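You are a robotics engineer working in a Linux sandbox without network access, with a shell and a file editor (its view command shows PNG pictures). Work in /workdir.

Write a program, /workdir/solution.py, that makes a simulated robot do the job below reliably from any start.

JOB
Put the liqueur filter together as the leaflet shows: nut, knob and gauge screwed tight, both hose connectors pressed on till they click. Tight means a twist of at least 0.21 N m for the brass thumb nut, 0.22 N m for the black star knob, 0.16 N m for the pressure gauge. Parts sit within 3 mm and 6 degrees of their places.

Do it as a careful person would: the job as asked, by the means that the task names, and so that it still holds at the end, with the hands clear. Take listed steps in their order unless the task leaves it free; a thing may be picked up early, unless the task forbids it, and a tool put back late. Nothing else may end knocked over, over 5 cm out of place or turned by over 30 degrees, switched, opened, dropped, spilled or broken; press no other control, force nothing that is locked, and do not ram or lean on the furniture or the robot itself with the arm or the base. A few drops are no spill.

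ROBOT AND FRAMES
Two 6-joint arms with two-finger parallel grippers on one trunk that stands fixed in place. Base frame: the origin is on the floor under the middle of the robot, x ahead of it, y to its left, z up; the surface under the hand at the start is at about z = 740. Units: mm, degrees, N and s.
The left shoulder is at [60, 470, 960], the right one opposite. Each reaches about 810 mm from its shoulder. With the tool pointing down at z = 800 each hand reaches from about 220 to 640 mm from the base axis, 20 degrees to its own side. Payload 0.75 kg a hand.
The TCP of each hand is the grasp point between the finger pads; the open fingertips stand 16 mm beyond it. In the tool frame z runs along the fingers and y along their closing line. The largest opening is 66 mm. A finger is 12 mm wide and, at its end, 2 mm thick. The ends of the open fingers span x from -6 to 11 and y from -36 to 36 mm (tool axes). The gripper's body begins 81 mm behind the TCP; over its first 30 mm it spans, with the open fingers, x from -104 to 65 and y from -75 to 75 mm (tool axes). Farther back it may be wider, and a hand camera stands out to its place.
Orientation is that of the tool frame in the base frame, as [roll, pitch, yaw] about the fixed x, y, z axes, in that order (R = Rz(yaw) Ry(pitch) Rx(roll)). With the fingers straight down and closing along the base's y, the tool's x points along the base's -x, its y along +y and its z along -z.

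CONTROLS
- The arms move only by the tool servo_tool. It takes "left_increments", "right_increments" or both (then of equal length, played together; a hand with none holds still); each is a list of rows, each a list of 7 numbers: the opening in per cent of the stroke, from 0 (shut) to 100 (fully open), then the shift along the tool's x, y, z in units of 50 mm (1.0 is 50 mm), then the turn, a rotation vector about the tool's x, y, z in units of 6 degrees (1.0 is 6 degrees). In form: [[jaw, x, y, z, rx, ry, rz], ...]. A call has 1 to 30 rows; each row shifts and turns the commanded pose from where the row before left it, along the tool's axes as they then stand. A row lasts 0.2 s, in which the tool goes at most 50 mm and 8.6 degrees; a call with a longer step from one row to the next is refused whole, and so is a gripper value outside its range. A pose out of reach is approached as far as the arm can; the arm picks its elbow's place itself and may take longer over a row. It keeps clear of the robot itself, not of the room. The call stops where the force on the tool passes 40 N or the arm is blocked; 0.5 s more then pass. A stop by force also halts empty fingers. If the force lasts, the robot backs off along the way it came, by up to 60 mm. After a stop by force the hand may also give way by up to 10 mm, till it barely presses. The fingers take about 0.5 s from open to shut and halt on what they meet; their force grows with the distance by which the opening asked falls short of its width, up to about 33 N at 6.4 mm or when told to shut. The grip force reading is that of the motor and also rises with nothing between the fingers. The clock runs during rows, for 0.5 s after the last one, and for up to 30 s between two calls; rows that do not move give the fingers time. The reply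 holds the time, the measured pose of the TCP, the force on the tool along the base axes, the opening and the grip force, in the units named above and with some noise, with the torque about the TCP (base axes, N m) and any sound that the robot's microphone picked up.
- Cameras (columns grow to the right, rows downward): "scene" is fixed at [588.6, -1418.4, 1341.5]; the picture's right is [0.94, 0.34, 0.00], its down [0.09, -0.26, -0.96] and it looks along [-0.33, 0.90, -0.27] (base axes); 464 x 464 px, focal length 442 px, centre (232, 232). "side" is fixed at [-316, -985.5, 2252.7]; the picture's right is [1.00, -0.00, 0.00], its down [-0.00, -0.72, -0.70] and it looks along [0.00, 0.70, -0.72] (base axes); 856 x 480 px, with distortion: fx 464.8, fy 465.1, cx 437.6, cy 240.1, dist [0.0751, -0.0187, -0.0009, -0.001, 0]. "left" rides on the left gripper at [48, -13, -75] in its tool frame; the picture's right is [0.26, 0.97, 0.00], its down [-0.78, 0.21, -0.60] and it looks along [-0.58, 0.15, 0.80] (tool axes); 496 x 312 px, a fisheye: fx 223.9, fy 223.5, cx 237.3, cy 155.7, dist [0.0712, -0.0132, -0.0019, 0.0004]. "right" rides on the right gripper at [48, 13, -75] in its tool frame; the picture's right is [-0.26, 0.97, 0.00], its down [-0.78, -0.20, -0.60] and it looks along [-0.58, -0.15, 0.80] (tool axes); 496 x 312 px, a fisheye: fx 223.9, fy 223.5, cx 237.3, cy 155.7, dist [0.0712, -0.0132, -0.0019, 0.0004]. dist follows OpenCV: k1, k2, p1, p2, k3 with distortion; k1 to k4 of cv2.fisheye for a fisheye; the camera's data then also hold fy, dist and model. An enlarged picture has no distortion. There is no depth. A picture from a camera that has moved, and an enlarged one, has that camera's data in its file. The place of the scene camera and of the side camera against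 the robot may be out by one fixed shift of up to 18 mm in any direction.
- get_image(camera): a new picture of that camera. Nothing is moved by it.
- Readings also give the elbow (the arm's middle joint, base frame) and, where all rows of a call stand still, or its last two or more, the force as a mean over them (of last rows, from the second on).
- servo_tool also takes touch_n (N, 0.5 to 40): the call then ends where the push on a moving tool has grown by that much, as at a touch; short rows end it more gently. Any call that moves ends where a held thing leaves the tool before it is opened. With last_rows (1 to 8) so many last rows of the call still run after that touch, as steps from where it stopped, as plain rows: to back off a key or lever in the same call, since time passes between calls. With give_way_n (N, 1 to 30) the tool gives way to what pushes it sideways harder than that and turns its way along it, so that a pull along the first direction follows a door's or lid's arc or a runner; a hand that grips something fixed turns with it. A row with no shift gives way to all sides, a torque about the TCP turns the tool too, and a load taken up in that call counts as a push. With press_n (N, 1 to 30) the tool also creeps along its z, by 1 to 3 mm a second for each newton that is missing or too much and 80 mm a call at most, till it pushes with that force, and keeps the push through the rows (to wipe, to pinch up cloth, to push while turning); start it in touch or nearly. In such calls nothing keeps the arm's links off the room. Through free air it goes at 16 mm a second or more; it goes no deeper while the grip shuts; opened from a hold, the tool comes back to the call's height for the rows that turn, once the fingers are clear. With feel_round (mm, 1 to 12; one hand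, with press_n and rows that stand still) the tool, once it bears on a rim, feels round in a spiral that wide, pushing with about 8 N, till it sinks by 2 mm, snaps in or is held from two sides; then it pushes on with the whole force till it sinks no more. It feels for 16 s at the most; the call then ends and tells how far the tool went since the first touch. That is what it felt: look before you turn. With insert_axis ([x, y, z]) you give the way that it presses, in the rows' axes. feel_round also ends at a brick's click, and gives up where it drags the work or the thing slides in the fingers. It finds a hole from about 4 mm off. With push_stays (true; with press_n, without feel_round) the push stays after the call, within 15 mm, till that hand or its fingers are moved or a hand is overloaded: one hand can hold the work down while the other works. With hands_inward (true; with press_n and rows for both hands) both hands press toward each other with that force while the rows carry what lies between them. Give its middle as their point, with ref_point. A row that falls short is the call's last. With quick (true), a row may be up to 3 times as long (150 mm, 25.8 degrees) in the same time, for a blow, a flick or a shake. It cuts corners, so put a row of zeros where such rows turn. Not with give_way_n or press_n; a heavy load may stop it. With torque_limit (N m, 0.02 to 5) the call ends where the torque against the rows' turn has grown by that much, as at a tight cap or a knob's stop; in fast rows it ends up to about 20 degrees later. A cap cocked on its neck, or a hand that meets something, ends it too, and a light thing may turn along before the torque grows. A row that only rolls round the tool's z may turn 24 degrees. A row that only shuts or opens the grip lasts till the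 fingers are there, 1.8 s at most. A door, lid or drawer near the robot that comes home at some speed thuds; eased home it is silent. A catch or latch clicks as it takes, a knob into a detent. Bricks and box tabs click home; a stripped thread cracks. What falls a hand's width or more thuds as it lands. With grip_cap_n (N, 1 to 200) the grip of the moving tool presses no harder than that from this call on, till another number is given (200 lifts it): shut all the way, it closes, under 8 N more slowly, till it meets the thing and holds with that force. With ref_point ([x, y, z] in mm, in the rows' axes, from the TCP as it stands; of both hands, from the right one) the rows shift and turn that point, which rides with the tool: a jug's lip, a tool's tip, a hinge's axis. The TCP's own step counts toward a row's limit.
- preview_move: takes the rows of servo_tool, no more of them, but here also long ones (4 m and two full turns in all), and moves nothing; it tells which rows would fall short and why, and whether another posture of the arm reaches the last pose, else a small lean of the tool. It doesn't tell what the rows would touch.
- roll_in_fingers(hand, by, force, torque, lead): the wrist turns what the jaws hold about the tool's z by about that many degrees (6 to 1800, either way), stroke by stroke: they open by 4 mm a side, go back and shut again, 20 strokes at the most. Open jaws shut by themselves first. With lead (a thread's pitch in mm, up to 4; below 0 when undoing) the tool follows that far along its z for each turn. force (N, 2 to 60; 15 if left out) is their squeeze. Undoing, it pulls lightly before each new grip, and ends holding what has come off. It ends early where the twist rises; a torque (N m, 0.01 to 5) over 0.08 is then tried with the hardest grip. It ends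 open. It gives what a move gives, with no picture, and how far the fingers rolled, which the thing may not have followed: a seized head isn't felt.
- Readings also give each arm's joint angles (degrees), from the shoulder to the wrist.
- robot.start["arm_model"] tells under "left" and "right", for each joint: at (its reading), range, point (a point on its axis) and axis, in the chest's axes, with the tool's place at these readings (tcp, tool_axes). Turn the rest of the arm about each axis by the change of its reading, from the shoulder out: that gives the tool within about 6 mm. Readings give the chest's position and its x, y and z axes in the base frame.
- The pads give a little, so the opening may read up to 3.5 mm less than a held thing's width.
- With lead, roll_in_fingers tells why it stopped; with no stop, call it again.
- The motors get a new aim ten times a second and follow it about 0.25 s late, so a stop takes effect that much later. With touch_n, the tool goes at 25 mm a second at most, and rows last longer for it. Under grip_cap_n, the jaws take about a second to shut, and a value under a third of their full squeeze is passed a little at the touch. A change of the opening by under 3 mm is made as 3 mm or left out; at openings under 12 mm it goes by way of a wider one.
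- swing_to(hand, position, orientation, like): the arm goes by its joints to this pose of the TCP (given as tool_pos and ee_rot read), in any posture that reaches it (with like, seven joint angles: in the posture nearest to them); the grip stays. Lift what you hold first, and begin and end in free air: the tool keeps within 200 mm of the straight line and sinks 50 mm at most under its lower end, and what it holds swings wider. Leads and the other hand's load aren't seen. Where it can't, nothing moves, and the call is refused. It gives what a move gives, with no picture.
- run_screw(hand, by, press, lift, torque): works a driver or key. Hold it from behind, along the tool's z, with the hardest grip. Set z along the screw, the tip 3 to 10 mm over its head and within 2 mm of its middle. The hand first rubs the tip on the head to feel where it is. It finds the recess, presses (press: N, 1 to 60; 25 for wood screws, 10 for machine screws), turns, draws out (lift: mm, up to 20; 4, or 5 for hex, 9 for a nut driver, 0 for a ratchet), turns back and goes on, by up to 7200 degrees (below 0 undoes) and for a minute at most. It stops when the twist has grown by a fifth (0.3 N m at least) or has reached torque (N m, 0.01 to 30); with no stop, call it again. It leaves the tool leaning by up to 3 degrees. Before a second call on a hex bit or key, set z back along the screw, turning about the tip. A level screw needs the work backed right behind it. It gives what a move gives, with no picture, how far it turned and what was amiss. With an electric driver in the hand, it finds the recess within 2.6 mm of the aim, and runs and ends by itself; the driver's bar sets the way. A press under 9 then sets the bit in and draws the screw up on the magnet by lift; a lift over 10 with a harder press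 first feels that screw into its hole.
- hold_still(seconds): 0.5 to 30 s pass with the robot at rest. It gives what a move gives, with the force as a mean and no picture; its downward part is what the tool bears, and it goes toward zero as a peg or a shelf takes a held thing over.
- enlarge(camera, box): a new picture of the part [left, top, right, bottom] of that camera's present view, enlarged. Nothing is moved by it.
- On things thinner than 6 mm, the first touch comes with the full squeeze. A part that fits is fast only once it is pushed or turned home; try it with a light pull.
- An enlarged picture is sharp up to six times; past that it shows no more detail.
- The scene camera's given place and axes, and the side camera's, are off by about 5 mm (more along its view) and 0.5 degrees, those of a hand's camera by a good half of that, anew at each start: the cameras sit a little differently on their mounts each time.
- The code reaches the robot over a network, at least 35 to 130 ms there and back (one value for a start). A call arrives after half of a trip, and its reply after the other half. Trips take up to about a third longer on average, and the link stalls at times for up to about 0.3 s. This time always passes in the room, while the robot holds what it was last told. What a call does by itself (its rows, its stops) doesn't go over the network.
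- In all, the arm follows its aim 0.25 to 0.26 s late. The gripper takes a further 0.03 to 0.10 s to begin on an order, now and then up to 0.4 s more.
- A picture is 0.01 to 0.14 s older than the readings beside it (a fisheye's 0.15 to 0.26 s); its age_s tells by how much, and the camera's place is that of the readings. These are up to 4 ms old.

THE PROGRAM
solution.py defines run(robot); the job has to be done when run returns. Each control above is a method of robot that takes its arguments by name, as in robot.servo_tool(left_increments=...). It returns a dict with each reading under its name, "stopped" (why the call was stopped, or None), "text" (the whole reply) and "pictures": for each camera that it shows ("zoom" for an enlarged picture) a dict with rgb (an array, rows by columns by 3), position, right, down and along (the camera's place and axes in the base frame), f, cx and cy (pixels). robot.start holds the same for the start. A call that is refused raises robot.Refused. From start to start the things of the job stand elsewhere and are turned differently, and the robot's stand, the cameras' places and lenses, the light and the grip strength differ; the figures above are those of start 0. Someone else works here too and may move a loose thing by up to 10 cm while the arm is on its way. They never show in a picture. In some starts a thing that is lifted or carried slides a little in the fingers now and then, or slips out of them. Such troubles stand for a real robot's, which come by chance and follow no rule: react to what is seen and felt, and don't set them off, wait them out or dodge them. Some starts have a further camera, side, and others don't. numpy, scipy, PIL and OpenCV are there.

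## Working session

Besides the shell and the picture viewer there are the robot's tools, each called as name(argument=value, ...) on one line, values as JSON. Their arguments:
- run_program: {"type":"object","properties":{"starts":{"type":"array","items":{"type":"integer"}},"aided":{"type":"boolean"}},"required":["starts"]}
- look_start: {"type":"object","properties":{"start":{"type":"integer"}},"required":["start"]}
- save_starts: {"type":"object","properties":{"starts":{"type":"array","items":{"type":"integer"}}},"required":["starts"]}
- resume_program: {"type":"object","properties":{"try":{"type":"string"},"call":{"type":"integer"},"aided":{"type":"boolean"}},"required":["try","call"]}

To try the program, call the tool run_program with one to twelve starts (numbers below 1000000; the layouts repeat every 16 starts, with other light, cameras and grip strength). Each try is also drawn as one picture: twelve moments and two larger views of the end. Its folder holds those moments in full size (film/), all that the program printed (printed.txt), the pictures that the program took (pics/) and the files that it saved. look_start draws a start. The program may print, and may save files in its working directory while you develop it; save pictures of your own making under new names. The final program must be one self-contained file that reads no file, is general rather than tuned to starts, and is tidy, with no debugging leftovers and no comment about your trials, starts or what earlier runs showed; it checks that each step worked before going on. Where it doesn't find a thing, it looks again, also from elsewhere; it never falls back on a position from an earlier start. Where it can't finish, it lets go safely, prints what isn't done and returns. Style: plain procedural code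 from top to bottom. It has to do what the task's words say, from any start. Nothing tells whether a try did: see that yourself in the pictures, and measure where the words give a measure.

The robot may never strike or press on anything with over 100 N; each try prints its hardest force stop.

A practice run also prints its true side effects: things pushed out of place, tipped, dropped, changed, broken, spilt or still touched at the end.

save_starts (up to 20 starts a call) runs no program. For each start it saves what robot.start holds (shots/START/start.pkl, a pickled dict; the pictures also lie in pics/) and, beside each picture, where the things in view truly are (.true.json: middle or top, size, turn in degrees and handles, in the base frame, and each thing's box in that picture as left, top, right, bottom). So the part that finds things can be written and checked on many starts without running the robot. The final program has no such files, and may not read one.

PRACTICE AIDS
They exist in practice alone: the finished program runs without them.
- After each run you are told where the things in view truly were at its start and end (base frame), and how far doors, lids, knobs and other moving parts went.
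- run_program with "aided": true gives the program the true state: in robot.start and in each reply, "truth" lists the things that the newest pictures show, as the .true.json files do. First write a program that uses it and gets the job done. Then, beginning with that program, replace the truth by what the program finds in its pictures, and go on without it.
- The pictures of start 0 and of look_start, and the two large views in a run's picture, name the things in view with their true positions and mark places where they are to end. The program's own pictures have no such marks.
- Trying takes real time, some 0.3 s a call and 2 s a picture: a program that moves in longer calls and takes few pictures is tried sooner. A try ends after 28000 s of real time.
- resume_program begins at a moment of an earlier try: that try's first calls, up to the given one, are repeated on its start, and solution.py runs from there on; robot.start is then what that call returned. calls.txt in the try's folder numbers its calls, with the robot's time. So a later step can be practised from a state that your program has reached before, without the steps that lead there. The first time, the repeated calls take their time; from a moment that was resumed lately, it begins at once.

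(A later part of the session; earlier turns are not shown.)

```bash
cd /workdir; cat dev/src/s3_vision.py dev/src/s4_base.py
```

```text
# ---------------------------------------------------------------- pictures

def project(pic, points):
    """Pixels of points given in the camera's frame."""
    x, y, z = points[..., 0], points[..., 1], points[..., 2]
    if pic.dist is None:
        scale = 1 / np.maximum(z, 1e-3)
    else:
        r = np.hypot(x, y) + 1e-9
        t = np.arctan2(r, z)
        scale = t * np.polyval([*pic.dist[::-1], 1], t * t) / r
    return np.stack([pic.cx + pic.f * x * scale, pic.cy + pic.fy * y * scale], -1)


def pixels(pic, points):
    return project(pic, carry(inverse(pic.T), points))


def rays(pic, uv):
    """Directions, in the base frame, in which pixels look."""
    a = (np.asarray(uv, float) - [pic.cx, pic.cy]) / [pic.f, pic.fy]
    r = np.linalg.norm(a, axis=-1, keepdims=True) + 1e-9
    if pic.dist is None:
        t = np.arctan(r)
    else:
        t = r.copy()
        for _ in range(6):
            t = r / np.polyval([*pic.dist[::-1], 1], t * t)
    return np.concatenate([a / r * np.sin(t), np.cos(t)], -1) @ pic.T[:3, :3].T


def on_level(pic, uv, z):
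    d = rays(pic, uv)
    return pic.T[:3, 3] + d * (z - pic.T[2, 3]) / np.minimum(d[..., 2:], -1e-3)


def lens_of(data):
    return Bag(f=data["f"], fy=data.get("fy", data["f"]), cx=data["cx"], cy=data["cy"], size=np.array(data["rgb"].shape[1::-1]),
               dist=np.array(data["dist"]) if data.get("model") == "fisheye" else None)


def eye(arm, fix=None):
    """The hand camera's pose in the tool's frame."""
    fix = arm.fix if fix is None else fix
    return shifted(arm.mount, fix[6:9]) @ pose(from_rotvec(fix[9:]), 0)


def aimed_lens(arm, T):
    """The hand camera as it would be with the tool at T."""
    return Bag(**vars(arm.lens), T=T @ eye(arm))


def develop(arm, data):
    pic = lens_of(data)
    pic.arm, pic.rgb, pic.width, pic.tone = arm, data["rgb"], arm.width, None
    pic.q = backward(arm, camera_pose(data) @ inverse(arm.mount))
    pic.tool = forward(arm, pic.q + arm.fix[:6])
    pic.T = pic.tool @ eye(arm)
    pic.soft = 16 * np.sqrt(cv2.GaussianBlur(pic.rgb.astype(np.float32), (0, 0), 0.8) + 6)
    pic.covered = finger_mask(pic)
    return pic


def photo(arm):
    return develop(arm, S.robot.get_image(camera=arm.name)["pictures"][arm.name])


def closeup(arm, points, margin=6):
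    """An enlarged picture that takes in the given points."""
    uv = pixels(aimed_lens(arm, tool(arm)), points)
    size = arm.lens.size
    low, high = np.clip(uv.min(0) - margin, 0, size), np.clip(uv.max(0) + margin, 0, size)
    half = np.clip((high - low).max() / 2, 40, 130)
    middle = np.clip((low + high) / 2, half, size - half)
    box = [int(v) for v in (*(middle - half), *(middle + half))]
    return develop(arm, S.robot.enlarge(camera=arm.name, box=box)["pictures"]["zoom"])


def finger_hulls(width):
    """Corner points of the convex pieces of both fingers, in the tool's frame."""
    return [[[x, side * (width / 2 + y), z] for x0, x1, y0, y1, z in piece for x in (x0, x1) for y in (y0, y1)]
            for side in (1, -1) for piece in FINGER]


def finger_mask(pic):
    mask = np.zeros(pic.rgb.shape[:2], np.uint8)
    share = np.linspace(0, 1, 9)[:, None, None, None]
    for hull in np.array(finger_hulls(pic.width)):
        points = carry(inverse(eye(pic.arm)), (hull[:, None] * share + hull[None] * (1 - share)).reshape(-1, 3))
        uv = np.clip(project(pic, points[points[:, 2] > 8]), -3000, 3000)
        cv2.fillConvexPoly(mask, cv2.convexHull(uv.astype(np.int32)), 1)
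    reach = int(pic.f * 0.035)
    dark = cv2.GaussianBlur(pic.rgb.max(2), (0, 0), 1.0) < 70
    mask = (cv2.dilate(mask, np.ones((2 * reach + 1,) * 2, np.uint8)) & dark) | cv2.erode(mask, np.ones((reach,) * 2, np.uint8))
    if pic.dist is not None:
        v, u = np.indices(mask.shape)
        mask |= np.hypot(u - pic.cx, v - pic.cy) > 250
    return cv2.dilate(mask, np.ones((7, 7), np.uint8)) > 0


def in_sight(pic, uv):
    ok = (uv > 3).all(-1) & (uv < pic.size - 3).all(-1)
    at = np.where(ok[..., None], uv, 0).astype(int)
    return ok & ~pic.covered[at[..., 1], at[..., 0]]


def look_up(image, uv):
    uv = (uv - 0.5).astype(np.float32)
    return cv2.remap(image, uv[..., 0], uv[..., 1], cv2.INTER_LINEAR, borderMode=cv2.BORDER_REPLICATE)


# ---------------------------------------------------------------- fitting shapes to edges

def shape_of(rims=(), walls=(), lines=(), solids=(), block=None):
    """Rims (x, y, z, radius), round walls (x, y, z0, z1, r0, r1) and lines give edges; solids and a block hide them."""
    points, tangents = [np.zeros((0, 3))], [np.zeros((0, 3))]
    for x, y, z, r in rims:
        a = np.linspace(0, 2 * np.pi, int(10 + 2 * r), endpoint=False)
        points.append(np.c_[x + r * np.cos(a), y + r * np.sin(a), 0 * a + z])
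        tangents.append(np.c_[-np.sin(a), np.cos(a), 0 * a])
    for a, b in np.array(lines, float).reshape(-1, 2, 3):
        count = int(3 + np.linalg.norm(b - a) / 7)
        points.append(a + (np.arange(count)[:, None] + 0.5) / count * (b - a))
        tangents.append(np.tile(unit(b - a), (count, 1)))
    strips = [(x, y, z0 + t * (z1 - z0), r0 + t * (r1 - r0), (r1 - r0) / (z1 - z0), side)
              for x, y, z0, z1, r0, r1 in walls for count in [int(3 + (z1 - z0) / 3)]
              for t in (np.arange(count) + 0.5) / count for side in (1, -1)]
    return Bag(points=np.vstack(points), tangents=np.vstack(tangents), strips=np.array(strips).reshape(-1, 6),
               solids=list(solids), block=block)


def hidden(shape, points, viewpoint):
    d = viewpoint - points
    d[abs(d) < 1e-6] = 1e-6
    out = np.zeros(len(points), bool)
    flat = d[:, 0] ** 2 + d[:, 1] ** 2
    for x, y, z0, z1, r in shape.solids:
        px, py = points[:, 0] - x, points[:, 1] - y
        b = px * d[:, 0] + py * d[:, 1]
        square = b * b - flat * (px * px + py * py - (r - 0.25) ** 2)
        root = np.sqrt(np.maximum(square, 0))
        t0, t1 = (z0 + 0.25 - points[:, 2]) / d[:, 2], (z1 - 0.25 - points[:, 2]) / d[:, 2]
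        enter = np.maximum(np.maximum((-b - root) / flat, np.minimum(t0, t1)), 0)
        out |= (square > 0) & (np.minimum(np.minimum((root - b) / flat, np.maximum(t0, t1)), 1) > enter)
    if shape.block is not None:
        t0, t1 = (np.add(shape.block[0], 0.3) - points) / d, (np.subtract(shape.block[1], 0.3) - points) / d
        out |= np.minimum(np.maximum(t0, t1).min(1), 1) > np.maximum(np.minimum(t0, t1).max(1), 0)
    return out


def outline(pic, shape, T, screens=()):
    """The edge points of a shape at T that the picture can show, their pixels and the edges' normals."""
    viewpoint = carry(inverse(T), pic.T[:3, 3])
    x, y, z, r, slope, side = shape.strips.T
    cosine = (r + slope * (viewpoint[2] - z)) / (np.hypot(viewpoint[0] - x, viewpoint[1] - y) + 1e-6)
    a = np.arctan2(viewpoint[1] - y, viewpoint[0] - x) + side * np.arccos(np.clip(cosine, -1, 1))
    seen = abs(cosine) < 0.97
    points = np.vstack([shape.points, np.c_[x + r * np.cos(a), y + r * np.sin(a), z][seen]])
    tangents = np.vstack([shape.tangents, np.c_[slope * np.cos(a), slope * np.sin(a), 0 * a + 1][seen]])
    keep = ~hidden(shape, points, viewpoint)
    points, tangents = carry(T, points[keep]), tangents[keep] @ T[:3, :3].T
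    uv = pixels(pic, points)
    keep = in_sight(pic, uv)
    for other, place in screens:
        keep &= ~hidden(other, carry(inverse(place), points), carry(inverse(place), pic.T[:3, 3]))
    along = pixels(pic, points[keep] + 0.1 * tangents[keep]) - uv[keep]
    return points[keep], uv[keep], along[:, ::-1] * [1, -1] / (np.linalg.norm(along, axis=1, keepdims=True) + 1e-9)


def nearest_edges(pic, uv, normals, span):
    """How far along each normal the best edge lies, and how much it can be trusted."""
    s = np.arange(-span - 1, span + 1.01, 0.5)
    line = uv[:, None] + s[:, None] * normals[:, None]
    across = 1.3 * (normals[:, ::-1] * [1, -1])[:, None]
    profile = (look_up(pic.soft, line - across) + look_up(pic.soft, line) + look_up(pic.soft, line + across)) / 3
    slope = np.linalg.norm(profile[:, 2:] - profile[:, :-2], axis=2)
    inner, s = slope[:, 1:-1], s[2:-2]
    merit = ((inner >= slope[:, :-2]) & (inner > slope[:, 2:])) * np.minimum(inner, 22) * np.exp(-(s / span) ** 2)
    k, best = np.arange(len(uv)), merit.argmax(1)
    before, peak, after = slope[k, best], slope[k, best + 1], slope[k, best + 2]
    offset = s[best] + 0.25 * (before - after) / np.minimum(before - 2 * peak + after, -1e-6)
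    return offset, (merit.max(1) > 0) * np.clip((peak - 2.0) / 6, 0, 1)


def twist_between(A, B):
    """Turn (degrees, about A's origin) and shift that take pose A to pose B."""
    return np.r_[to_rotvec(B[:3, :3] @ A[:3, :3].T), B[:3, 3] - A[:3, 3]]


def fit(pics, shape, T, spans, doubt, screens=(), anchor=None):
    """Pulls a shape onto the edges of pictures, searching spans millimetres wide.

    doubt says by how much (degrees about, millimetres along the base axes) it may leave the anchor pose."""
    anchor = T if anchor is None else anchor
    prior = np.diag(1 / np.array(doubt, float) ** 2)
    result = Bag(T=T, score=0.0, count=0, info=0 * prior)
    for span in spans:
        found = []
        for pic in pics:
            points, uv, normals = outline(pic, shape, T, screens)
            if len(points) > 5:
                reach = float(np.clip(span * pic.f / np.linalg.norm(T[:3, 3] - pic.T[:3, 3]), 2.0, 30.0))
                offset, trust = nearest_edges(pic, uv, normals, reach)
                found.append((pic, carry(inverse(T), points), uv + offset[:, None] * normals, normals, trust, reach))
        if not found:
            return result
        for _ in range(2):
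            info, pull, good = 0 * prior, np.zeros(6), []
            for pic, local, edge, normals, trust, reach in found:
                points = carry(T, local)
                uv = pixels(pic, points + 0.05 * np.eye(4, 3)[:, None])
                miss = ((edge - uv[3]) * normals).sum(1)
                G = ((uv[:3] - uv[3]) * normals).sum(2).T / 0.05
                J = np.c_[np.radians(np.cross(points - T[:3, 3], G)), G]
                soft = max(0.25 * reach, 0.6)
                weight = trust / (1 + (miss / soft) ** 2) / (2.5 * soft) ** 2
                info, pull = info + J.T @ (J * weight[:, None]), pull + J.T @ (weight * miss)
                good.append(trust * np.exp(-(miss / (1.5 * soft)) ** 2))
            step = np.linalg.solve(info + prior, pull + prior @ twist_between(T, anchor))
            T = pose(from_rotvec(step[:3]) @ T[:3, :3], T[:3, 3] + step[3:])
        good = np.concatenate(good)
        result = Bag(T=T, score=float(good.mean()), count=len(good), info=info)
    return result
# ---------------------------------------------------------------- the base, and calibration on it

def base_shape(with_rod, stack=0.0, bell=False):
    """The base's edges; a stack of discs that high, or the bell, hides its middle."""
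    corners = [(-89.6, -57.1), (89.6, -57.1), (89.6, 57.1), (-89.6, 57.1)]
    pins = [(*NIPPLE["red"], 5.5), (*NIPPLE["blue"], 4.05), (*STUD, 4.6)]
    rims = [(*NIPPLE["red"], PLATE + 0.3, 15.0), (*NIPPLE["blue"], PLATE + 0.3, 15.0)]
    rims += [(x, y, PLATE + 11.7, r - 0.4) for x, y, r in pins]
    walls = [(x, y, PLATE + 2, PLATE + 11, r, r) for x, y, r in pins]
    solids = [(x, y, PLATE, PLATE + 12, r) for x, y, r in pins] + [(0, 0, PLATE, SHOULDER, 5), (0, 0, PLATE, ROD_TOP, 3)]
    if stack:
        solids += [(0, 0, PLATE, BOSS + stack, 23.5), (0, 0, PLATE, PLATE + 9, 31.5)]
    else:
        rims.append((0, 0, BOSS - 1.3, 21.8))
    if bell:
        solids += [(0, 0, PLATE, 130, 31), (0, 0, PLATE, 168, 21)]
    elif with_rod:
        rims += [(0, 0, ROD_TOP - 0.8, 2.6), (0, 0, SHOULDER - 0.3, 4.6)]
        walls += [(0, 0, BOSS + 3, SHOULDER - 2, 4.8, 4.8), (0, 0, SHOULDER + 3, ROD_TOP - 2, 2.75, 2.75)]
    lines = [((*corners[k - 1], PLATE - 0.4), (*corners[k], PLATE - 0.4)) for k in range(4)]
    return shape_of(rims, walls, lines, solids, ((-89.6, -57.1, 0), (89.6, 57.1, PLATE - 0.4)))


def base_pose(x, y, yaw):
    return pose(about_z(yaw), [x, y, TABLE])


def blobs(mask, least):
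    count, labels, stats, middles = cv2.connectedComponentsWithStats(mask.astype(np.uint8))
    return [(middles[k] + 0.5, stats[k, 4], labels == k) for k in range(1, count) if stats[k, 4] >= least]


def spot_base(pic):
    """Finds the base by its red and blue patch."""
    r, g, b = np.log(cv2.GaussianBlur(pic.rgb.astype(np.float32), (0, 0), 1.0) / pic.arm.tint + 4).transpose(2, 0, 1)
    spots = []
    for mask in ((r - g > 0.3 + 1.2 * np.maximum(g - b, 0)) & (r > 4), (b - g > 0.3) & (b - r > 0.5) & (b > 4)):
        mask = cv2.morphologyEx((mask & ~pic.covered).astype(np.uint8), cv2.MORPH_CLOSE, np.ones((5, 5), np.uint8))
        spots.append([on_level(pic, middle, TABLE + PLATE) for middle, _, _ in blobs(mask, 20)])
    best, shape = None, base_shape(False, S.stack, S.bell_on)
    for red in spots[0]:
        for blue in spots[1]:
            if 115 < np.linalg.norm(blue - red) < 155:
                R = about_z(bearing(blue - red))
                T = pose(R, (red + blue) / 2 - R @ [0, NIPPLE["red"][1], PLATE])
                uv = pixels(pic, carry(T, [[x, y, PLATE] for x in (-60, -42, 42) for y in (0, 20, 40)]))
                colours = look_up(pic.rgb, uv[None])[0] / pic.arm.tint + 4
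                if np.median(colours.max(1) / colours.min(1)) < 1.3:
                    seen = fit([pic], shape, T, (9, 7, 5, 3, 2, 1), (4, 4, 6, 15, 15, 15))
                    if seen.score > 0.5 and seen.count > 90 and (best is None or seen.score > best.score):
                        best, best.grey = seen, colours
    return best


def renew(pic):
    pic.tool = forward(pic.arm, pic.q + pic.arm.fix[:6])
    pic.T = pic.tool @ eye(pic.arm)


def sighting(pic, seen):
    """Keeps a fitted base as the camera saw it, with weights that allow for play in the arm."""
    R = np.kron(np.eye(2), pic.T[:3, :3])
    spread = R.T @ np.linalg.inv(seen.info + 1e-4 * np.eye(6)) @ R + np.diag([0.15] * 3 + [0.5] * 3) ** 2
    return Bag(pic=pic, T=inverse(pic.T) @ seen.T, weights=np.linalg.cholesky(np.linalg.inv(spread)).T)


def solve_calibration(sightings):
    """The joint offsets, camera mounts, base pose and scale of distances that explain all sightings best."""
    usual = np.r_[np.zeros(6), S.arms[0].seat, np.zeros(9), S.arms[1].seat, np.zeros(7)]
    doubt = np.array([v for arm in S.arms for v in [1.5, 1.0, 1.5, 3.0, 2.5, 3.0] + [arm.seat_doubt] * 3 + [0.3] * 3] + [1e4] * 3 + [1.0])
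    x = np.r_[S.arms[0].fix, S.arms[1].fix, S.base[:2, 3], bearing(S.base[:, 0]), 0]

    def misfit(view, x):
        fix = x[:12] if view.pic.arm is S.arms[0] else x[12:24]
        camera = forward(view.pic.arm, view.pic.q + fix[:6]) @ eye(view.pic.arm, fix)
        return view.weights @ twist_between(shifted(view.T, view.T[:3, 3] * x[27] / 100), inverse(camera) @ base_pose(*x[24:27]))

    for _ in range(5):
        info, pull = np.diag(1 / doubt ** 2), (usual - x) / doubt ** 2
        for view in sightings:
            miss, J = misfit(view, x), np.zeros((6, 28))
            for k in [*(range(12) if view.pic.arm is S.arms[0] else range(12, 24)), 24, 25, 26, 27]:
                J[:, k] = (misfit(view, x + 0.01 * np.eye(28)[k]) - miss) / 0.01
            weight = 1 / (1 + miss @ miss / 25)
            info, pull = info + weight * J.T @ J, pull - weight * J.T @ miss
        x = x + np.linalg.solve(info, pull)
    S.arms[0].fix, S.arms[1].fix, S.base = x[:12], x[12:24], base_pose(*x[24:27])
    for view in sightings:
        view.miss = length(misfit(view, x))
        renew(view.pic)


def clear_view(arm, poses, points, view=None):
    """The share of the points that the hand camera would see past what covers its view, the open fingers at least."""
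    return in_sight(view or arm.open_view, project(arm.lens, carry(inverse(poses @ eye(arm)), points))).mean(-1)


def viewpoints(arm, marks, far, share=1.0):
    """Reachable poses in free air, about that far from the marks, from which the hand camera sees them."""
    middle, draw, count = marks.mean(0), np.random.default_rng(0).uniform, 6000
    R = pointing(bearing(middle - arm.shoulder) + draw(-70, 70, count), draw(-12, 45, count)) @ about_z(draw(-130, 130, count))
    poses = pose(R, middle - (R @ draw([[-0.35], [-0.15], [0.7]], [[0.15], [0.15], [1.3]], (count, 3, 1)))[..., 0] * far)
    joints = joints_for(arm, poses)
    poses = poses[(slack(joints) > 8) & (abs(joints[:, 3]) < 70) & (clear_view(arm, poses, marks) >= share)][:400]
    return poses[clearance(arm, surroundings(), poses, STROKE, STROKE) > 28] if len(poses) else poses


def look_down_on(marks, far, arms, shun=()):
    """Brings one of the hand cameras steeply over the marks, well away from the shunned points of view."""
    best = None
    for arm in arms:
        poses = viewpoints(arm, marks, far)
        if len(poses):
            cameras, joints = (poses @ eye(arm))[:, :3, 3], joints_for(arm, poses)
            cost = 12 * (1 - unit(cameras - marks.mean(0))[:, 2]) + strain(joints) + abs(joints - arm.q).max(1) / 120
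            for point in shun:
                cost += 5 * np.maximum(0, 1 - length(cameras - point) / (0.7 * far))
            if best is None or cost.min() < best[0]:
                best = cost.min(), arm, poses[cost.argmin()]
    if best is None:
        return None
    take_turn(best[1])
    travel(best[1], best[2])
    return best[1]


def find_base(around_here):
    """Looks for the base at one place after another."""
    for x, y in around_here:
        marks = np.array([[x + dx, y + dy, TABLE + PLATE] for dx in (-105, 0, 105) for dy in (-105, 0, 105)])
        for arm in sorted(S.arms, key=lambda arm: -y * arm.side):
            seen = look_down_on(marks, 270, [arm]) and spot_base(photo(arm))
            if seen:
                S.base = base_pose(*seen.T[:2, 3], bearing(seen.T[:, 0]))
                return
    raise Trouble("the base was not found")


def calibration_views(arm, count):
    """Widely differing poses from which the hand camera sees the whole base."""
    marks = carry(S.base, [[x, y, PLATE] for x in (-85, 0, 85) for y in (-52, -28, 52)] + [[0, 0, ROD_TOP]])
    poses = viewpoints(arm, marks, 185, 0.85)
    poses = poses[clear_view(arm, poses, marks[1::6]) == 1] if len(poses) else poses
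    if len(poses) < count:
        raise Trouble("the base can't be seen from within reach")
    joints = joints_for(arm, poses) * [1.5, 1, 0.7, 1, 1, 0.4]
    chosen = [int(np.argmin(length(joints - joints.mean(0))))]
    while len(chosen) < count:
        chosen.append(int(length(joints[:, None] - joints[chosen]).min(1).argmax()))
    return [poses[k] for k in sorted(chosen, key=lambda k: joints[k, 5])]


def seat_camera(arm, pics):
    """Finds how the camera sits on the hand from the outline of the open fingertips."""
    lines = [((x0, side * y0, 16), (x1, side * y1, z1)) for side in (1, -1)
             for x0, y0, x1, y1, z1 in ((-1.6, 33, 8.0, 33, 16), (-1.6, 33, -4.3, 33, 2), (8.0, 35.7, 10.9, 41.6, 2))]
    for pic in pics:
        pic.T, pic.covered = arm.mount, np.zeros_like(pic.covered)
        pic.soft = np.repeat(2 * np.clip(cv2.GaussianBlur(pic.rgb.max(2).astype(np.float32), (0, 0), 0.8), 45, 125)[..., None], 3, 2)
    fits = [fit(pics, shape_of(lines=lines), upright([x, y, 0]), (5, 4, 3, 2, 1.5, 1, 0.7), (0.01, 0.01, 0.01, 6, 6, 6), anchor=np.eye(4))
            for x in (-5, 0, 5) for y in (-3, 3)]
    best = max(fits, key=lambda seen: seen.score)
    if best.score > 0.5:
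        arm.seat, arm.seat_doubt = -best.T[:3, 3], 0.5


def calibrate():
    """Learns where the hands and their cameras truly are by looking at the base from many sides."""
    sightings, greys = [], []
    for arm in S.arms:
        take_turn(arm)
        tips = []
        for k, T in enumerate(calibration_views(arm, 8)):
            travel(arm, T, rest=3)
            seen = spot_base(photo(arm))
            if k % 3 == 0:
                tips.append(closeup(arm, carry(tool(arm), [[2, y, z] for y in (-44, 44) for z in (0, 16)])))
            if seen is None:
                continue
            greys += [(arm, colour) for colour in seen.grey if 60 < colour.max() < 235]
            close = closeup(arm, carry(seen.T, [[x, y, PLATE] for x in (-90, 90) for y in (-58, 58)] + [[0, 0, ROD_TOP]]))
            seen = fit([close], base_shape(False), seen.T, (3, 2, 1, 1), (3, 3, 3, 8, 8, 8))
            if seen.score > 0.4:
                sightings.append(sighting(close, seen))
        if sum(view.pic.arm is arm for view in sightings) < 4:
            raise Trouble("the base could not be seen well enough")
        seat_camera(arm, tips)
        grey = np.median([colour / colour.mean() for who, colour in greys if who is arm] + [np.ones(3)], axis=0)
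        arm.tint = (grey / STEEL).astype(np.float32)
    for spans in ((3, 2, 1.5, 1), (1.5, 1, 0.7)):
        solve_calibration(sightings)
        sightings = [sighting(view.pic, fit([view.pic], base_shape(True), S.base, spans, (0.7, 0.7, 0.7, 3, 3, 3)))
                     for view in sightings]
    solve_calibration(sightings)
    return sightings


def lookouts(arm):
    """Poses from which a hand camera overlooks its half of the table."""
    return [pose(pointing(0, 6), [x, y * arm.side, 975]) for x, y in ((300, 120), (470, 130), (390, 250), (475, 370), (300, 370))]
```

```bash
cd /workdir; cat dev/src/s5_parts.py dev/src/s6_plan.py
```

```text
# ---------------------------------------------------------------- the loose parts

BOARD, LOOK, LET_GO = 9.0, 65.0, 9.0
BOARDS = [((125, 120), []), ((125, 85), [(x, y) for x in (-82, 82) for y in (-40, 40)])]


def lathe(rims, walls, solids):
    """A round part's edges: rims (z, radius), walls (z0, z1, r0, r1) and solids (z0, z1, radius)."""
    return shape_of([(0, 0, *rim) for rim in rims], [(0, 0, *wall) for wall in walls], (), [(0, 0, *s) for s in solids])


def knob_shape():
    shape = lathe((), (), [(5.7, 18.0, 17.4), (18.0, 21.0, 14.7)])
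    lobes = 1 + 0.05 * np.cos(np.radians(36 * np.arange(60)))
    rims = [circle(r * lobes, z, 60) for z, r in ((5.7, 18.3), (18.0, 18.3), (21.0, 15.5))]
    shape.points = np.vstack(rims)
    shape.tangents = np.vstack([unit(np.roll(rim, -1, 0) - np.roll(rim, 1, 0)) for rim in rims])
    return shape


def washer_skin(height, inner, outer):
    faces = [(z, inner + share * (outer - inner), facing, None) for z, facing in ((height, 90), (0, -90)) for share in (0.3, 0.75)]
    return faces + [(height / 2, outer, 0, None)]


# bulk: round sections (z0, z1, radius). skin: rings (z, radius, upward slant of the normal, colour if not the part's own).
# signs: patches of colour that give it away (colour, height over the table, radius, z in the part).
# holds: (z, width, offset from the axis, least and most lean, cost). drops: by how much it may be let go above its place.
RING = Bag(name="ring", shape=lathe([(7.5, 29.6), (8, 24.3), (0.5, 23.65)], [], []), bulk=[(0, 8, 30)],
           skin=washer_skin(8, 24, 30), signs=[(None, 12, 30, 4)], two_sided=True, drops=range(8, 17, 2),
           holds=[(z, 6, side * 27, 0, 50, cost) for z, cost in ((6.5, 0), (8.0, 1), (9.5, 4)) for side in (1, -1)])
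DISC = Bag(name="disc", shape=lathe([(9.8, 21.9), (0.3, 21.9), (10, 6.4)], [(1, 9, 22, 22)], [(0, 9.8, 21.8)]), bulk=[(0, 10, 22)],
           skin=washer_skin(10, 6.4, 22), signs=[(None, 15, 22, 7)], two_sided=True, drops=range(2, 71, 6),
           holds=[(6.5, 44, 0, 0, 50, 0), (8.0, 44, 0, 0, 50, 0.5), (9.5, 44, 0, 0, 50, 2)])
NUT = Bag(name="nut", shape=lathe([(13, 15.7), (13, 6.4), (0.7, 16)], [(1, 12, 16, 16)], [(0, 12.8, 15.7)]), bulk=[(0, 13, 16)],
          skin=washer_skin(13, 6.4, 16), signs=[(None, 17, 16, 9)], two_sided=True, drops=(4,),
          holds=[(7.5, 32, 0, 0, 50, 0), (10.0, 32, 0, 0, 50, 0.5)])
BELL = Bag(name="bell", shape=lathe([(111, 14), (111, 3.5), (96, 14), (90.7, 28.7), (0, 28.6)], [(96, 111, 14, 14), (0, 90, 28.6, 28.6)],
                                    [(90, 111, 14), (0, 92.5, 28.5)]), bulk=[(0, 92, 28.6), (92, 111, 14)],
           skin=[(111, 10, 90, "steel"), (107, 14, 0, "steel"), (100, 14, 0, "steel"), (94, 19, 75, "steel"), (92, 26, 60, "steel")]
           + [(z, 28.6, 0, "glass") for z in (16, 36, 56, 76)] + [(2.5, 28.6, 0, "steel")],
           signs=[("steel", 104, 28, 96), ("glass", 34, 32, 48)], two_sided=False, drops=(0,),
           holds=[(103.0, 28, 0, 0, 30, 0), (105.5, 28, 0, 0, 60, 0.5), (62.0, 57, 0, 55, 135, 3)])
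KNOB = Bag(name="knob", shape=knob_shape(), bulk=[(0, 6, 13), (6, 21, 19)],
           skin=[(21, 6, 90, None), (21, 14, 80, None), (16, 18, 0, None), (8, 18, 0, None), (5.7, 16, -90, None), (0, 8, -90, "brass")],
           signs=[(None, 22, 18, 14)], two_sided=False, drops=(4,),
           holds=[(12.0, 35.5, 0, 0, 135, 0), (15.0, 35.5, 0, 0, 50, 0.5)])
GAUGE = Bag(name="gauge", shape=lathe([(32, 18.1), (31.2, 19.8), (15.4, 20), (0, 10)], [(15.4, 30, 20, 20), (0, 15, 10, 10)],
                                      [(15.4, 31.2, 19.9), (0, 15.4, 10)]), bulk=[(0, 15, 10), (15, 32, 20)],
            skin=[(32, 9, 90, "steel"), (32, 16.5, 90, "steel"), (32, 18, 90, "steel"), (25, 20, 5, "steel"), (3, 10, -25, "brass"), (9, 10, -35, "brass")],
            signs=[("white", 36, 19, 30), ("brass", 24, 10, 6)], two_sided=False, drops=(4,),
            holds=[(23.0, 40, 0, 0, 135, 0), (27.0, 40, 0, 0, 60, 0.5)])
PLUG = Bag(name="plug", shape=lathe([(0, 10.9), (0, 7.1), (22, 8), (45, 4.0), (45, 2.9)],
                                    [(0, 19, 10.9, 10.9), (19, 22, 10.9, 8), (24, 31, 5.3, 4.1), (31, 38, 5.3, 4.1), (38, 45, 5.3, 4.1)],
                                    [(0, 19, 10.9), (19, 22, 8), (22, 45, 4.1)]), bulk=[(0, 20, 11), (20, 45, 5)],
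           skin=[(2, 10.9, 0, None), (10, 10.9, 0, None), (17, 10.9, 0, None), (21, 8.5, 60, None)] + [(z, 4, 0, "steel") for z in (28, 35, 42)],
           signs=[(None, 18, 12, 10)], two_sided=False, drops=(0,),
           holds=[(11.0, 22, 0, 0, 135, 0), (14.0, 22, 0, 0, 65, 0.5)])


def list_parts():
    """The parts in the leaflet's order, each with its place on the base and the height from which it goes on."""
    rows = [("red seal ring", RING, "coral", (0, 0, PLATE), ROD_TOP + 12)]
    for k, colour in enumerate(("sky", "brown", "sky", "yellow", "sky", "white", "sky")):
        name = "blue spacer disc" if colour == "sky" else colour + " filter pad"
        rows.append((name, DISC, colour, (0, 0, BOSS + 10 * k), ROD_TOP + 12))
    rows += [("brass thumb nut", NUT, "brass", (0, 0, BOSS + 70), ROD_TOP + 12),
             ("clear filter bell", BELL, "steel", (0, 0, PLATE + 8), ROD_TOP + 12),
             ("black star knob", KNOB, "black", (0, 0, PLATE + 119), ROD_TOP + 12),
             ("pressure gauge", GAUGE, "white", (*STUD, PLATE), PLATE + 35)]
    rows += [(colour + " hose connector", PLUG, colour, (*NIPPLE[colour], PLATE), PLATE + 35) for colour in NIPPLE]
    return [Bag(name=name, kind=kind, colour=colour, place=np.array(place, float), hover=hover, T=None, fitted=False)
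            for name, kind, colour, place, hover in rows]
# ---------------------------------------------------------------- room to move

def surface(bulk):
    """Points all over a stack of round sections (z0, z1, radius)."""
    rings = [circle(r, z, 3 + r) for z0, z1, r in bulk for z in np.linspace(z0, z1, int(2 + (z1 - z0) / 7))]
    return np.vstack(rings + [circle(r / 2, z1, 5) for _, z1, r in bulk if r > 9])


def flat_blocks():
    """The boards and the base's plate, each as its pose, half length, half width and height."""
    return [(board.T, *board.half, BOARD) for board in S.boards] + ([] if S.base is None else [(S.base, 90, 57.5, PLATE)])


def surroundings(without=None):
    """What the hands have to keep off: points on the parts and on the pins and pegs, and blocks."""
    points = [carry(part.T, surface(part.kind.bulk)) for part in S.parts if part is not without and part.T is not None]
    points += [carry(board.T, surface([(BOARD, BOARD + 9, 3.5)]) + [x, y, 0]) for board in S.boards for x, y in board.pegs]
    blocks = flat_blocks() + [(upright([-40, 0, TABLE]), 215, 580, 95)]
    if any(part.T is None and part.kind is BELL for part in S.parts):
        blocks.append((upright([450, 0, TABLE]), 260, 900, ROD_TOP + 5))
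    if S.base is not None:
        blocks += [(S.base @ pose(about_z(way), 0), 21.3, 8.8, BOSS) for way in range(0, 180, 45)]
        points.append(carry(S.base, surface([(BOSS, SHOULDER, 4.8), (SHOULDER, ROD_TOP, 2.7)])))
        points += [carry(S.base, surface([(PLATE + 4, PLATE + 12, 4.7)]) + [x, y, 0]) for x, y in (STUD, *NIPPLE.values())]
    return Bag(points=np.vstack(points + [np.zeros((0, 3))]), blocks=blocks)


def outside(*overs):
    """Distance from a box, given by how far a point lies beyond each pair of its faces."""
    return np.sqrt(sum(np.maximum(over, 0) ** 2 for over in overs)) + np.minimum(np.maximum.reduce(overs), 0)


def off_hand(arm, p, inner, outer):
    """Distance of points (tool frame) from the hand, with the fingers anywhere between two openings."""
    x, y, z = p[..., 0], abs(p[..., 1]), p[..., 2]
    back = 16 - z
    finger = outside(abs(back - 48) - 48, 0.94 * (abs(x - 2) - np.clip(6 + 0.365 * back, 6, 30)),
                     np.maximum(inner / 2 - y, 0.96 * (y - outer / 2 - np.clip(2.5 + 0.28 * back, 2.5, 22))))
    rail = outside(abs(x) - 21, y - 75, abs(z + 94) - 13)
    wrist = outside(abs(x + 10) - 45, y - 35, abs(z + 175) - 70)
    camera = length(p - np.float32([53, -14.5 * arm.side, -82])) - 12.5
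    stalk = outside(abs(x - 35) - 15, y - 18, abs(z + 92) - 6)
    dummy = outside(abs(0.906 * (x + 87.4) - 0.423 * (z + 115)) - 21, y - 21, abs(0.423 * (x + 87.4) + 0.906 * (z + 115)) - 12)
    return np.minimum.reduce([finger, rail, wrist, camera, stalk, dummy])


def hand_points(arm, inner, outer):
    """Points along the hand's edges."""
    points = [[2 + a * min(6 + 0.365 * back, 30), b * y, 16 - back] for back in (0, 4, 9, 15, 24, 40, 63)
              for y in (inner / 2, outer / 2 + 2.5 + 0.28 * back) for a in (1, -1) for b in (1, -1)]
    points += [[x, y, z] for x in (21, -21) for y in (-75, -38, 0, 38, 75) for z in (-81, -107)]
    points += [[x, y, z] for x, z in ((-101.5, -96), (-111.5, -117), (35, -150), (35, -235), (-45, -235)) for y in (-21, 21)]
    return np.vstack([points, [53, -14.5 * arm.side, -82] + 12.5 * unit([[1, 0, 0], [1, 0, 0.5], [1, 0, 1], [0.5, 0, 1], [0, 0, 1]])])


def off_blocks(room, p):
    high, short = p[..., 2] - TABLE, np.interp(p[..., 1], GRID[0, :, 1], S.back) - 6 - p[..., 0]
    gaps = [high, outside(short, high - 92), np.maximum(short, 0.45 * high + 0.9 * short), 740 - p[..., 0]]
    for T, half_x, half_y, top in room.blocks:
        local = (p - T[:3, 3]) @ T[:3, :3]
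        gaps.append(outside(abs(local[..., 0]) - half_x, abs(local[..., 1]) - half_y, local[..., 2] - top))
    return np.minimum.reduce(gaps)


def clearance(arm, room, poses, inner, outer):
    """The least gap around the hand at each pose. Fingertips may come closer to a flat top than the rest."""
    edges = hand_points(arm, inner, outer)
    gaps = (off_blocks(room, carry(poses, edges)) + np.clip(edges[:, 2] / 8 + 1, -4, 3)).min(-1)
    centres = backed(poses, 70)[:, :3, 3]
    low, high = centres.min(0) - 150, centres.max(0) + 150
    near = room.points[((room.points > low) & (room.points < high)).all(1)]
    if len(near):
        gaps = np.minimum(gaps, off_hand(arm, carry(inverse(poses), near).astype(np.float32), inner, outer).min(-1))
    return gaps


def path_cost(arm, room, path, inner, outer, least=4.0):
    """Rates several candidate paths at once; path holds one stack of poses for each of their stations."""
    joints = joints_for(arm, np.array(path))
    cost = strain(joints).max(0) + np.where(np.ptp(joints, axis=0)[:, 3:].max(1) > 60, np.inf, 0)
    gaps = np.full(len(cost), np.inf)
    for poses in path:
        live = np.isfinite(cost) & (gaps >= least)
        if live.any():
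            gaps[live] = np.minimum(gaps[live], clearance(arm, room, poses[live], inner, outer))
    return np.where(gaps >= least, cost + (np.maximum(11 - gaps, 0) / 4.5) ** 2, np.inf)


def load_clearance(room, kind, poses):
    """The least gap around a carried part at each of its poses."""
    gaps = off_blocks(room, carry(poses, surface(kind.bulk))).min(-1)
    if len(room.points):
        local = carry(inverse(poses), room.points)
        for z0, z1, r in kind.bulk:
            gaps = np.minimum(gaps, outside(length(local[..., :2]) - r, abs(local[..., 2] - (z0 + z1) / 2) - (z1 - z0) / 2).min(-1))
    return gaps


def travel(arm, goal, **options):
    """Goes to a pose in free air by the joints, arching as high over the things on the table as is needed."""
    room, start, end = surroundings(arm.held), arm.q, joints_for(arm, goal)
    share = np.linspace(0, 1, 201)[:, None]
    best = None
    for lift in (0, 4, 8, 13, 19, 26, 34):
        ramp = min(0.3, lift / (2 * lift + abs(end - start)[:3].max() + 1e-6)) + 1e-6
        path = (start + (end - start) * np.clip((share - 0.7 * ramp) / (1 - 1.4 * ramp), 0, 1)
                + lift * np.clip(np.minimum(share, 1 - share) / ramp, 0, 1) * [0, -1, 0.55, 0, 0.3, 0])
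        path = np.clip(path, np.minimum(JOINT_LOW, np.minimum(start, end)), np.maximum(JOINT_HIGH, np.maximum(start, end)))
        poses = forward(arm, path[::4] + arm.fix[:6])
        gaps = clearance(arm, room, poses, arm.width, arm.width)
        if arm.held:
            gaps = np.minimum(gaps, load_clearance(room, arm.held.kind, poses @ arm.G))
        away = [length(poses[:, :3, 3] - poses[k, :3, 3]) for k in (0, -1)]
        spare = (gaps - np.minimum(25, np.minimum(gaps[0] + 0.1 * away[0], gaps[-1] + 0.1 * away[1]) - 4)).min()
        if best is None or spare > best[0]:
            best = spare, path
        if spare >= 0:
            break
    if best[0] < -15:
        raise Trouble("no free way was found for the arm")
    poses, joints, last = forward(arm, best[1]), [], arm.read
    for k in range(1, len(poses)):
        far, wide = gap(last, poses[k + 1]) if k + 1 < len(poses) else (99, 99)
        if far > (30 if arm.held else 38) or wide > 7:
            joints.append(best[1][k])
            last = poses[k]
    return follow(arm, joints, 45.0, **options)


def park(arm):
    goal = pose(pointing(0, 5), [290, 500 * arm.side, 1010])
    if gap(tool(arm), goal)[0] > 40:
        travel(arm, goal, rest=0)


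def take_turn(arm):
    """Gets the other hand out of the way."""
    park(other(arm))


# ---------------------------------------------------------------- choosing grips

HEADINGS = np.arange(0.0, 360.0, 7.5)
DETOUR = 8.0


def grips(kind):
    """Ways to hold a part, best first. G is the part's pose in the tool's frame."""
    found = []
    for arm in S.arms:
        for z, width, aside, least, most, cost in kind.holds:
            for lean in [lean for lean in np.arange(-most, most + 1, 5.0) if least <= abs(lean) and (abs(lean) < 70 or lean % 15 == 0)]:
                R = pointing(0, lean)
                G = inverse(pose(R, [0, 0, z] - R @ [2, aside * arm.side, 12]))
                found.append(Bag(arm=arm, G=G, lean=lean, z=z, width=width, cost=cost + 0.01 * min(max(lean, 0), 50)))
    return sorted(found, key=lambda grip: grip.cost + abs(grip.lean) / 10)


def around(T, G, headings=HEADINGS):
    """Tool poses that hold a round part at T, from all sides."""
    return T @ pose(about_z(headings), 0) @ inverse(G)


def best_way(grip, room, poses, stations, openings):
    """The best of several tool poses, each with a path through the stations. Upright and level hands are preferred.

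    openings lists by how much the fingers open beyond the part, with the least gap allowed and a cost."""
    tilt = np.degrees(np.arccos(np.clip(-poses[:, 2, 2], -1, 1)))
    cost = np.where((tilt < 92) & (abs(poses[:, 2, 1]) < 0.6), (tilt / 31) ** 2 + (poses[:, 2, 1] / 0.25) ** 2, np.inf)
    poses, cost, best = poses[np.isfinite(cost)], cost[np.isfinite(cost)], None
    for play, least, extra in openings:
        if len(poses) and (best is None or best.cost > cost.min() + extra + 2):
            opening = min(grip.width + play, STROKE)
            total = path_cost(grip.arm, room, stations(poses), grip.width - 2, opening, least) + cost + extra
            if total.min() < (best.cost if best else np.inf):
                best = Bag(T=poses[total.argmin()], cost=total.min(), opening=opening)
    return best


def way_to_take(part, T, grip, room):
    headings = (60 * np.arange(6)[:, None] + [-8, 0, 8]).ravel() if part.kind is KNOB else HEADINGS
    return best_way(grip, room, around(T, grip.G, headings), lambda poses: [backed(poses, back) for back in (0, 12, 30, LOOK)]
                    + [shifted(poses, up * UP) for up in (20, 55)], ((20, 4, 0), (12, 3, 1.5), (7, 0.5, 4)))


def way_to_put(T, rise, grip, G, room):
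    """The best way to lower a held part to T from that far above, let go of it and come back up."""
    return best_way(grip, room, around(T, G), lambda poses: [shifted(poses, up * UP) for up in np.linspace(0, rise, int(2 + rise / 14))],
                    [(LET_GO, 4, 0)])


def way_to_fit(part, grip, G, room):
    """As way_to_put, at the part's place on the base; a part on the rod may be let go above its place."""
    x, y, z = part.place
    best = None
    for drop in part.kind.drops:
        if drop == part.kind.drops[0] or z + drop < SHOULDER - 14:
            way = way_to_put(S.base @ upright([x, y, z + drop]), part.hover - z - drop, grip, G, room)
            if way and (best is None or way.cost + drop / 25 < best.cost):
                best = Bag(T=way.T, cost=way.cost + drop / 25, drop=drop)
            elif best:
                break
    return best


def turning_arc(arm, room, T, G, width):
    """The longest run of headings over which the hand can turn a part at T."""
    headings = np.arange(0.0, 360.0, 3.0)
    poses = around(T, G, headings)
    cost = path_cost(arm, room, [poses, shifted(poses, -4 * UP), shifted(poses, 15 * UP)], width - 2, width + 9, 3.0)
    q = joints_for(arm, poses)
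    linked = np.isfinite(cost + np.roll(cost, 1)) & (abs(q - np.roll(q, 1, 0)).max(1) < 12)
    best, run = (0, 0), 0
    for k in range(2 * len(headings)):
        run = min(run + 1, len(headings) - 1) if linked[k % len(headings)] else 0
        best = max(best, (run, k))
    return 3.0 * best[1] - 3.0 * best[0], 3.0 * best[1]


def cheapest(options, *legs):
    """The grip for which all legs together cost least, with the way for each leg."""
    best = None
    for grip in options:
        ways, cost = [], grip.cost
        for leg in legs:
            if cost < (best.cost if best else np.inf):
                ways.append(leg(grip))
                cost += ways[-1].cost if ways[-1] else np.inf
        if cost < (best.cost if best else np.inf):
            best = Bag(grip=grip, ways=ways, cost=cost, stop=None)
    return best


def remembered(leg):
    known = {}
    return lambda grip: known[id(grip)] if id(grip) in known else known.setdefault(id(grip), leg(grip))


def free_spots(room, radius):
    """Flat, open places on the table or a board, the handiest for both arms first."""
    spots = GRID[::3, ::3].reshape(-1, 3).copy()
    space = CELL * cv2.distanceTransform(np.pad(np.uint8(S.bare), 1), cv2.DIST_L2, 5)[1:-1:3, 1:-1:3].ravel() - 10
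    for T, half_x, half_y, top in flat_blocks():
        local = abs(carry(inverse(T), spots))
        beyond = outside(local[:, 0] - half_x, local[:, 1] - half_y)
        if top == BOARD:
            spots[beyond < 0, 2] += BOARD
            beyond = np.where(abs(beyond) > radius + 6, 40 + abs(beyond), 0)
        space = np.minimum(space, beyond)
    space = np.minimum(space, length(spots[:, None, :2] - room.points[::4, :2]).min(1))
    reach = np.max([length(spots[:, :2] - arm.shoulder[:2]) for arm in S.arms], axis=0)
    cost = np.where((space > radius + 16) & (spots[:, 0] > 260) & (reach < 950), reach - 2 * np.minimum(space - radius, 60), np.inf)
    chosen = []
    for k in np.argsort(cost):
        if np.isfinite(cost[k]) and len(chosen) < 8 and all(length(spots[k] - spot) > 75 for spot in chosen):
            chosen.append(spots[k])
    return chosen


def stops_for(part, room):
    """Poses in which a part may be put down to be taken anew: standing, or if it doesn't stand now, lying any way round."""
    radius, height = max(r for _, _, r in part.kind.bulk), part.kind.bulk[-1][1]
    stops = [[upright(spot)] for spot in free_spots(room, radius)]
    if part.T[2, 2] < 0.5 and not part.kind.two_sided:
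        stops += [[pose(about_z(way) @ about_y(90), spot + radius * UP) @ upright(-height / 2 * UP) for way in range(0, 360, 30)]
                  for spot in free_spots(room, max(radius, 0.45 * height))]
    return stops


def plan_carry(part, shunned=()):
    """How to take a part and where to bring it: to its place, or to a spot from where another grip gets it there."""
    room, options = surroundings(part), grips(part.kind)
    take = remembered(lambda grip: way_to_take(part, part.T, grip, room))
    fit_on = remembered(lambda grip: way_to_fit(part, grip, grip.G, room))
    firsts = [grip for grip in options if (grip.arm.name, grip.lean) not in shunned]
    best = cheapest(firsts, take, fit_on)
    if best and best.cost < DETOUR + 4:
        return best
    fallback, tried = None, 0
    for stops in stops_for(part, room):
        if tried >= 3:
            break
        worked = False
        for stop in stops:
            second = cheapest([grip for grip in options if abs(grip.lean) <= 90], lambda grip: way_to_take(part, stop, grip, room), fit_on)
            first = (second or not fallback) and cheapest(firsts, take, lambda grip: way_to_put(stop, 40, grip, grip.G, room))
            if first:
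                first.stop, first.cost = stop, first.cost + (second.cost if second else np.inf) + DETOUR
                fallback, worked = fallback or first, worked or bool(second)
                if second and (not best or first.cost < best.cost):
                    best = first
        tried += worked
    if not (best or fallback):
        raise Trouble("no way was found to take it and bring it to its place")
    return best or fallback
```

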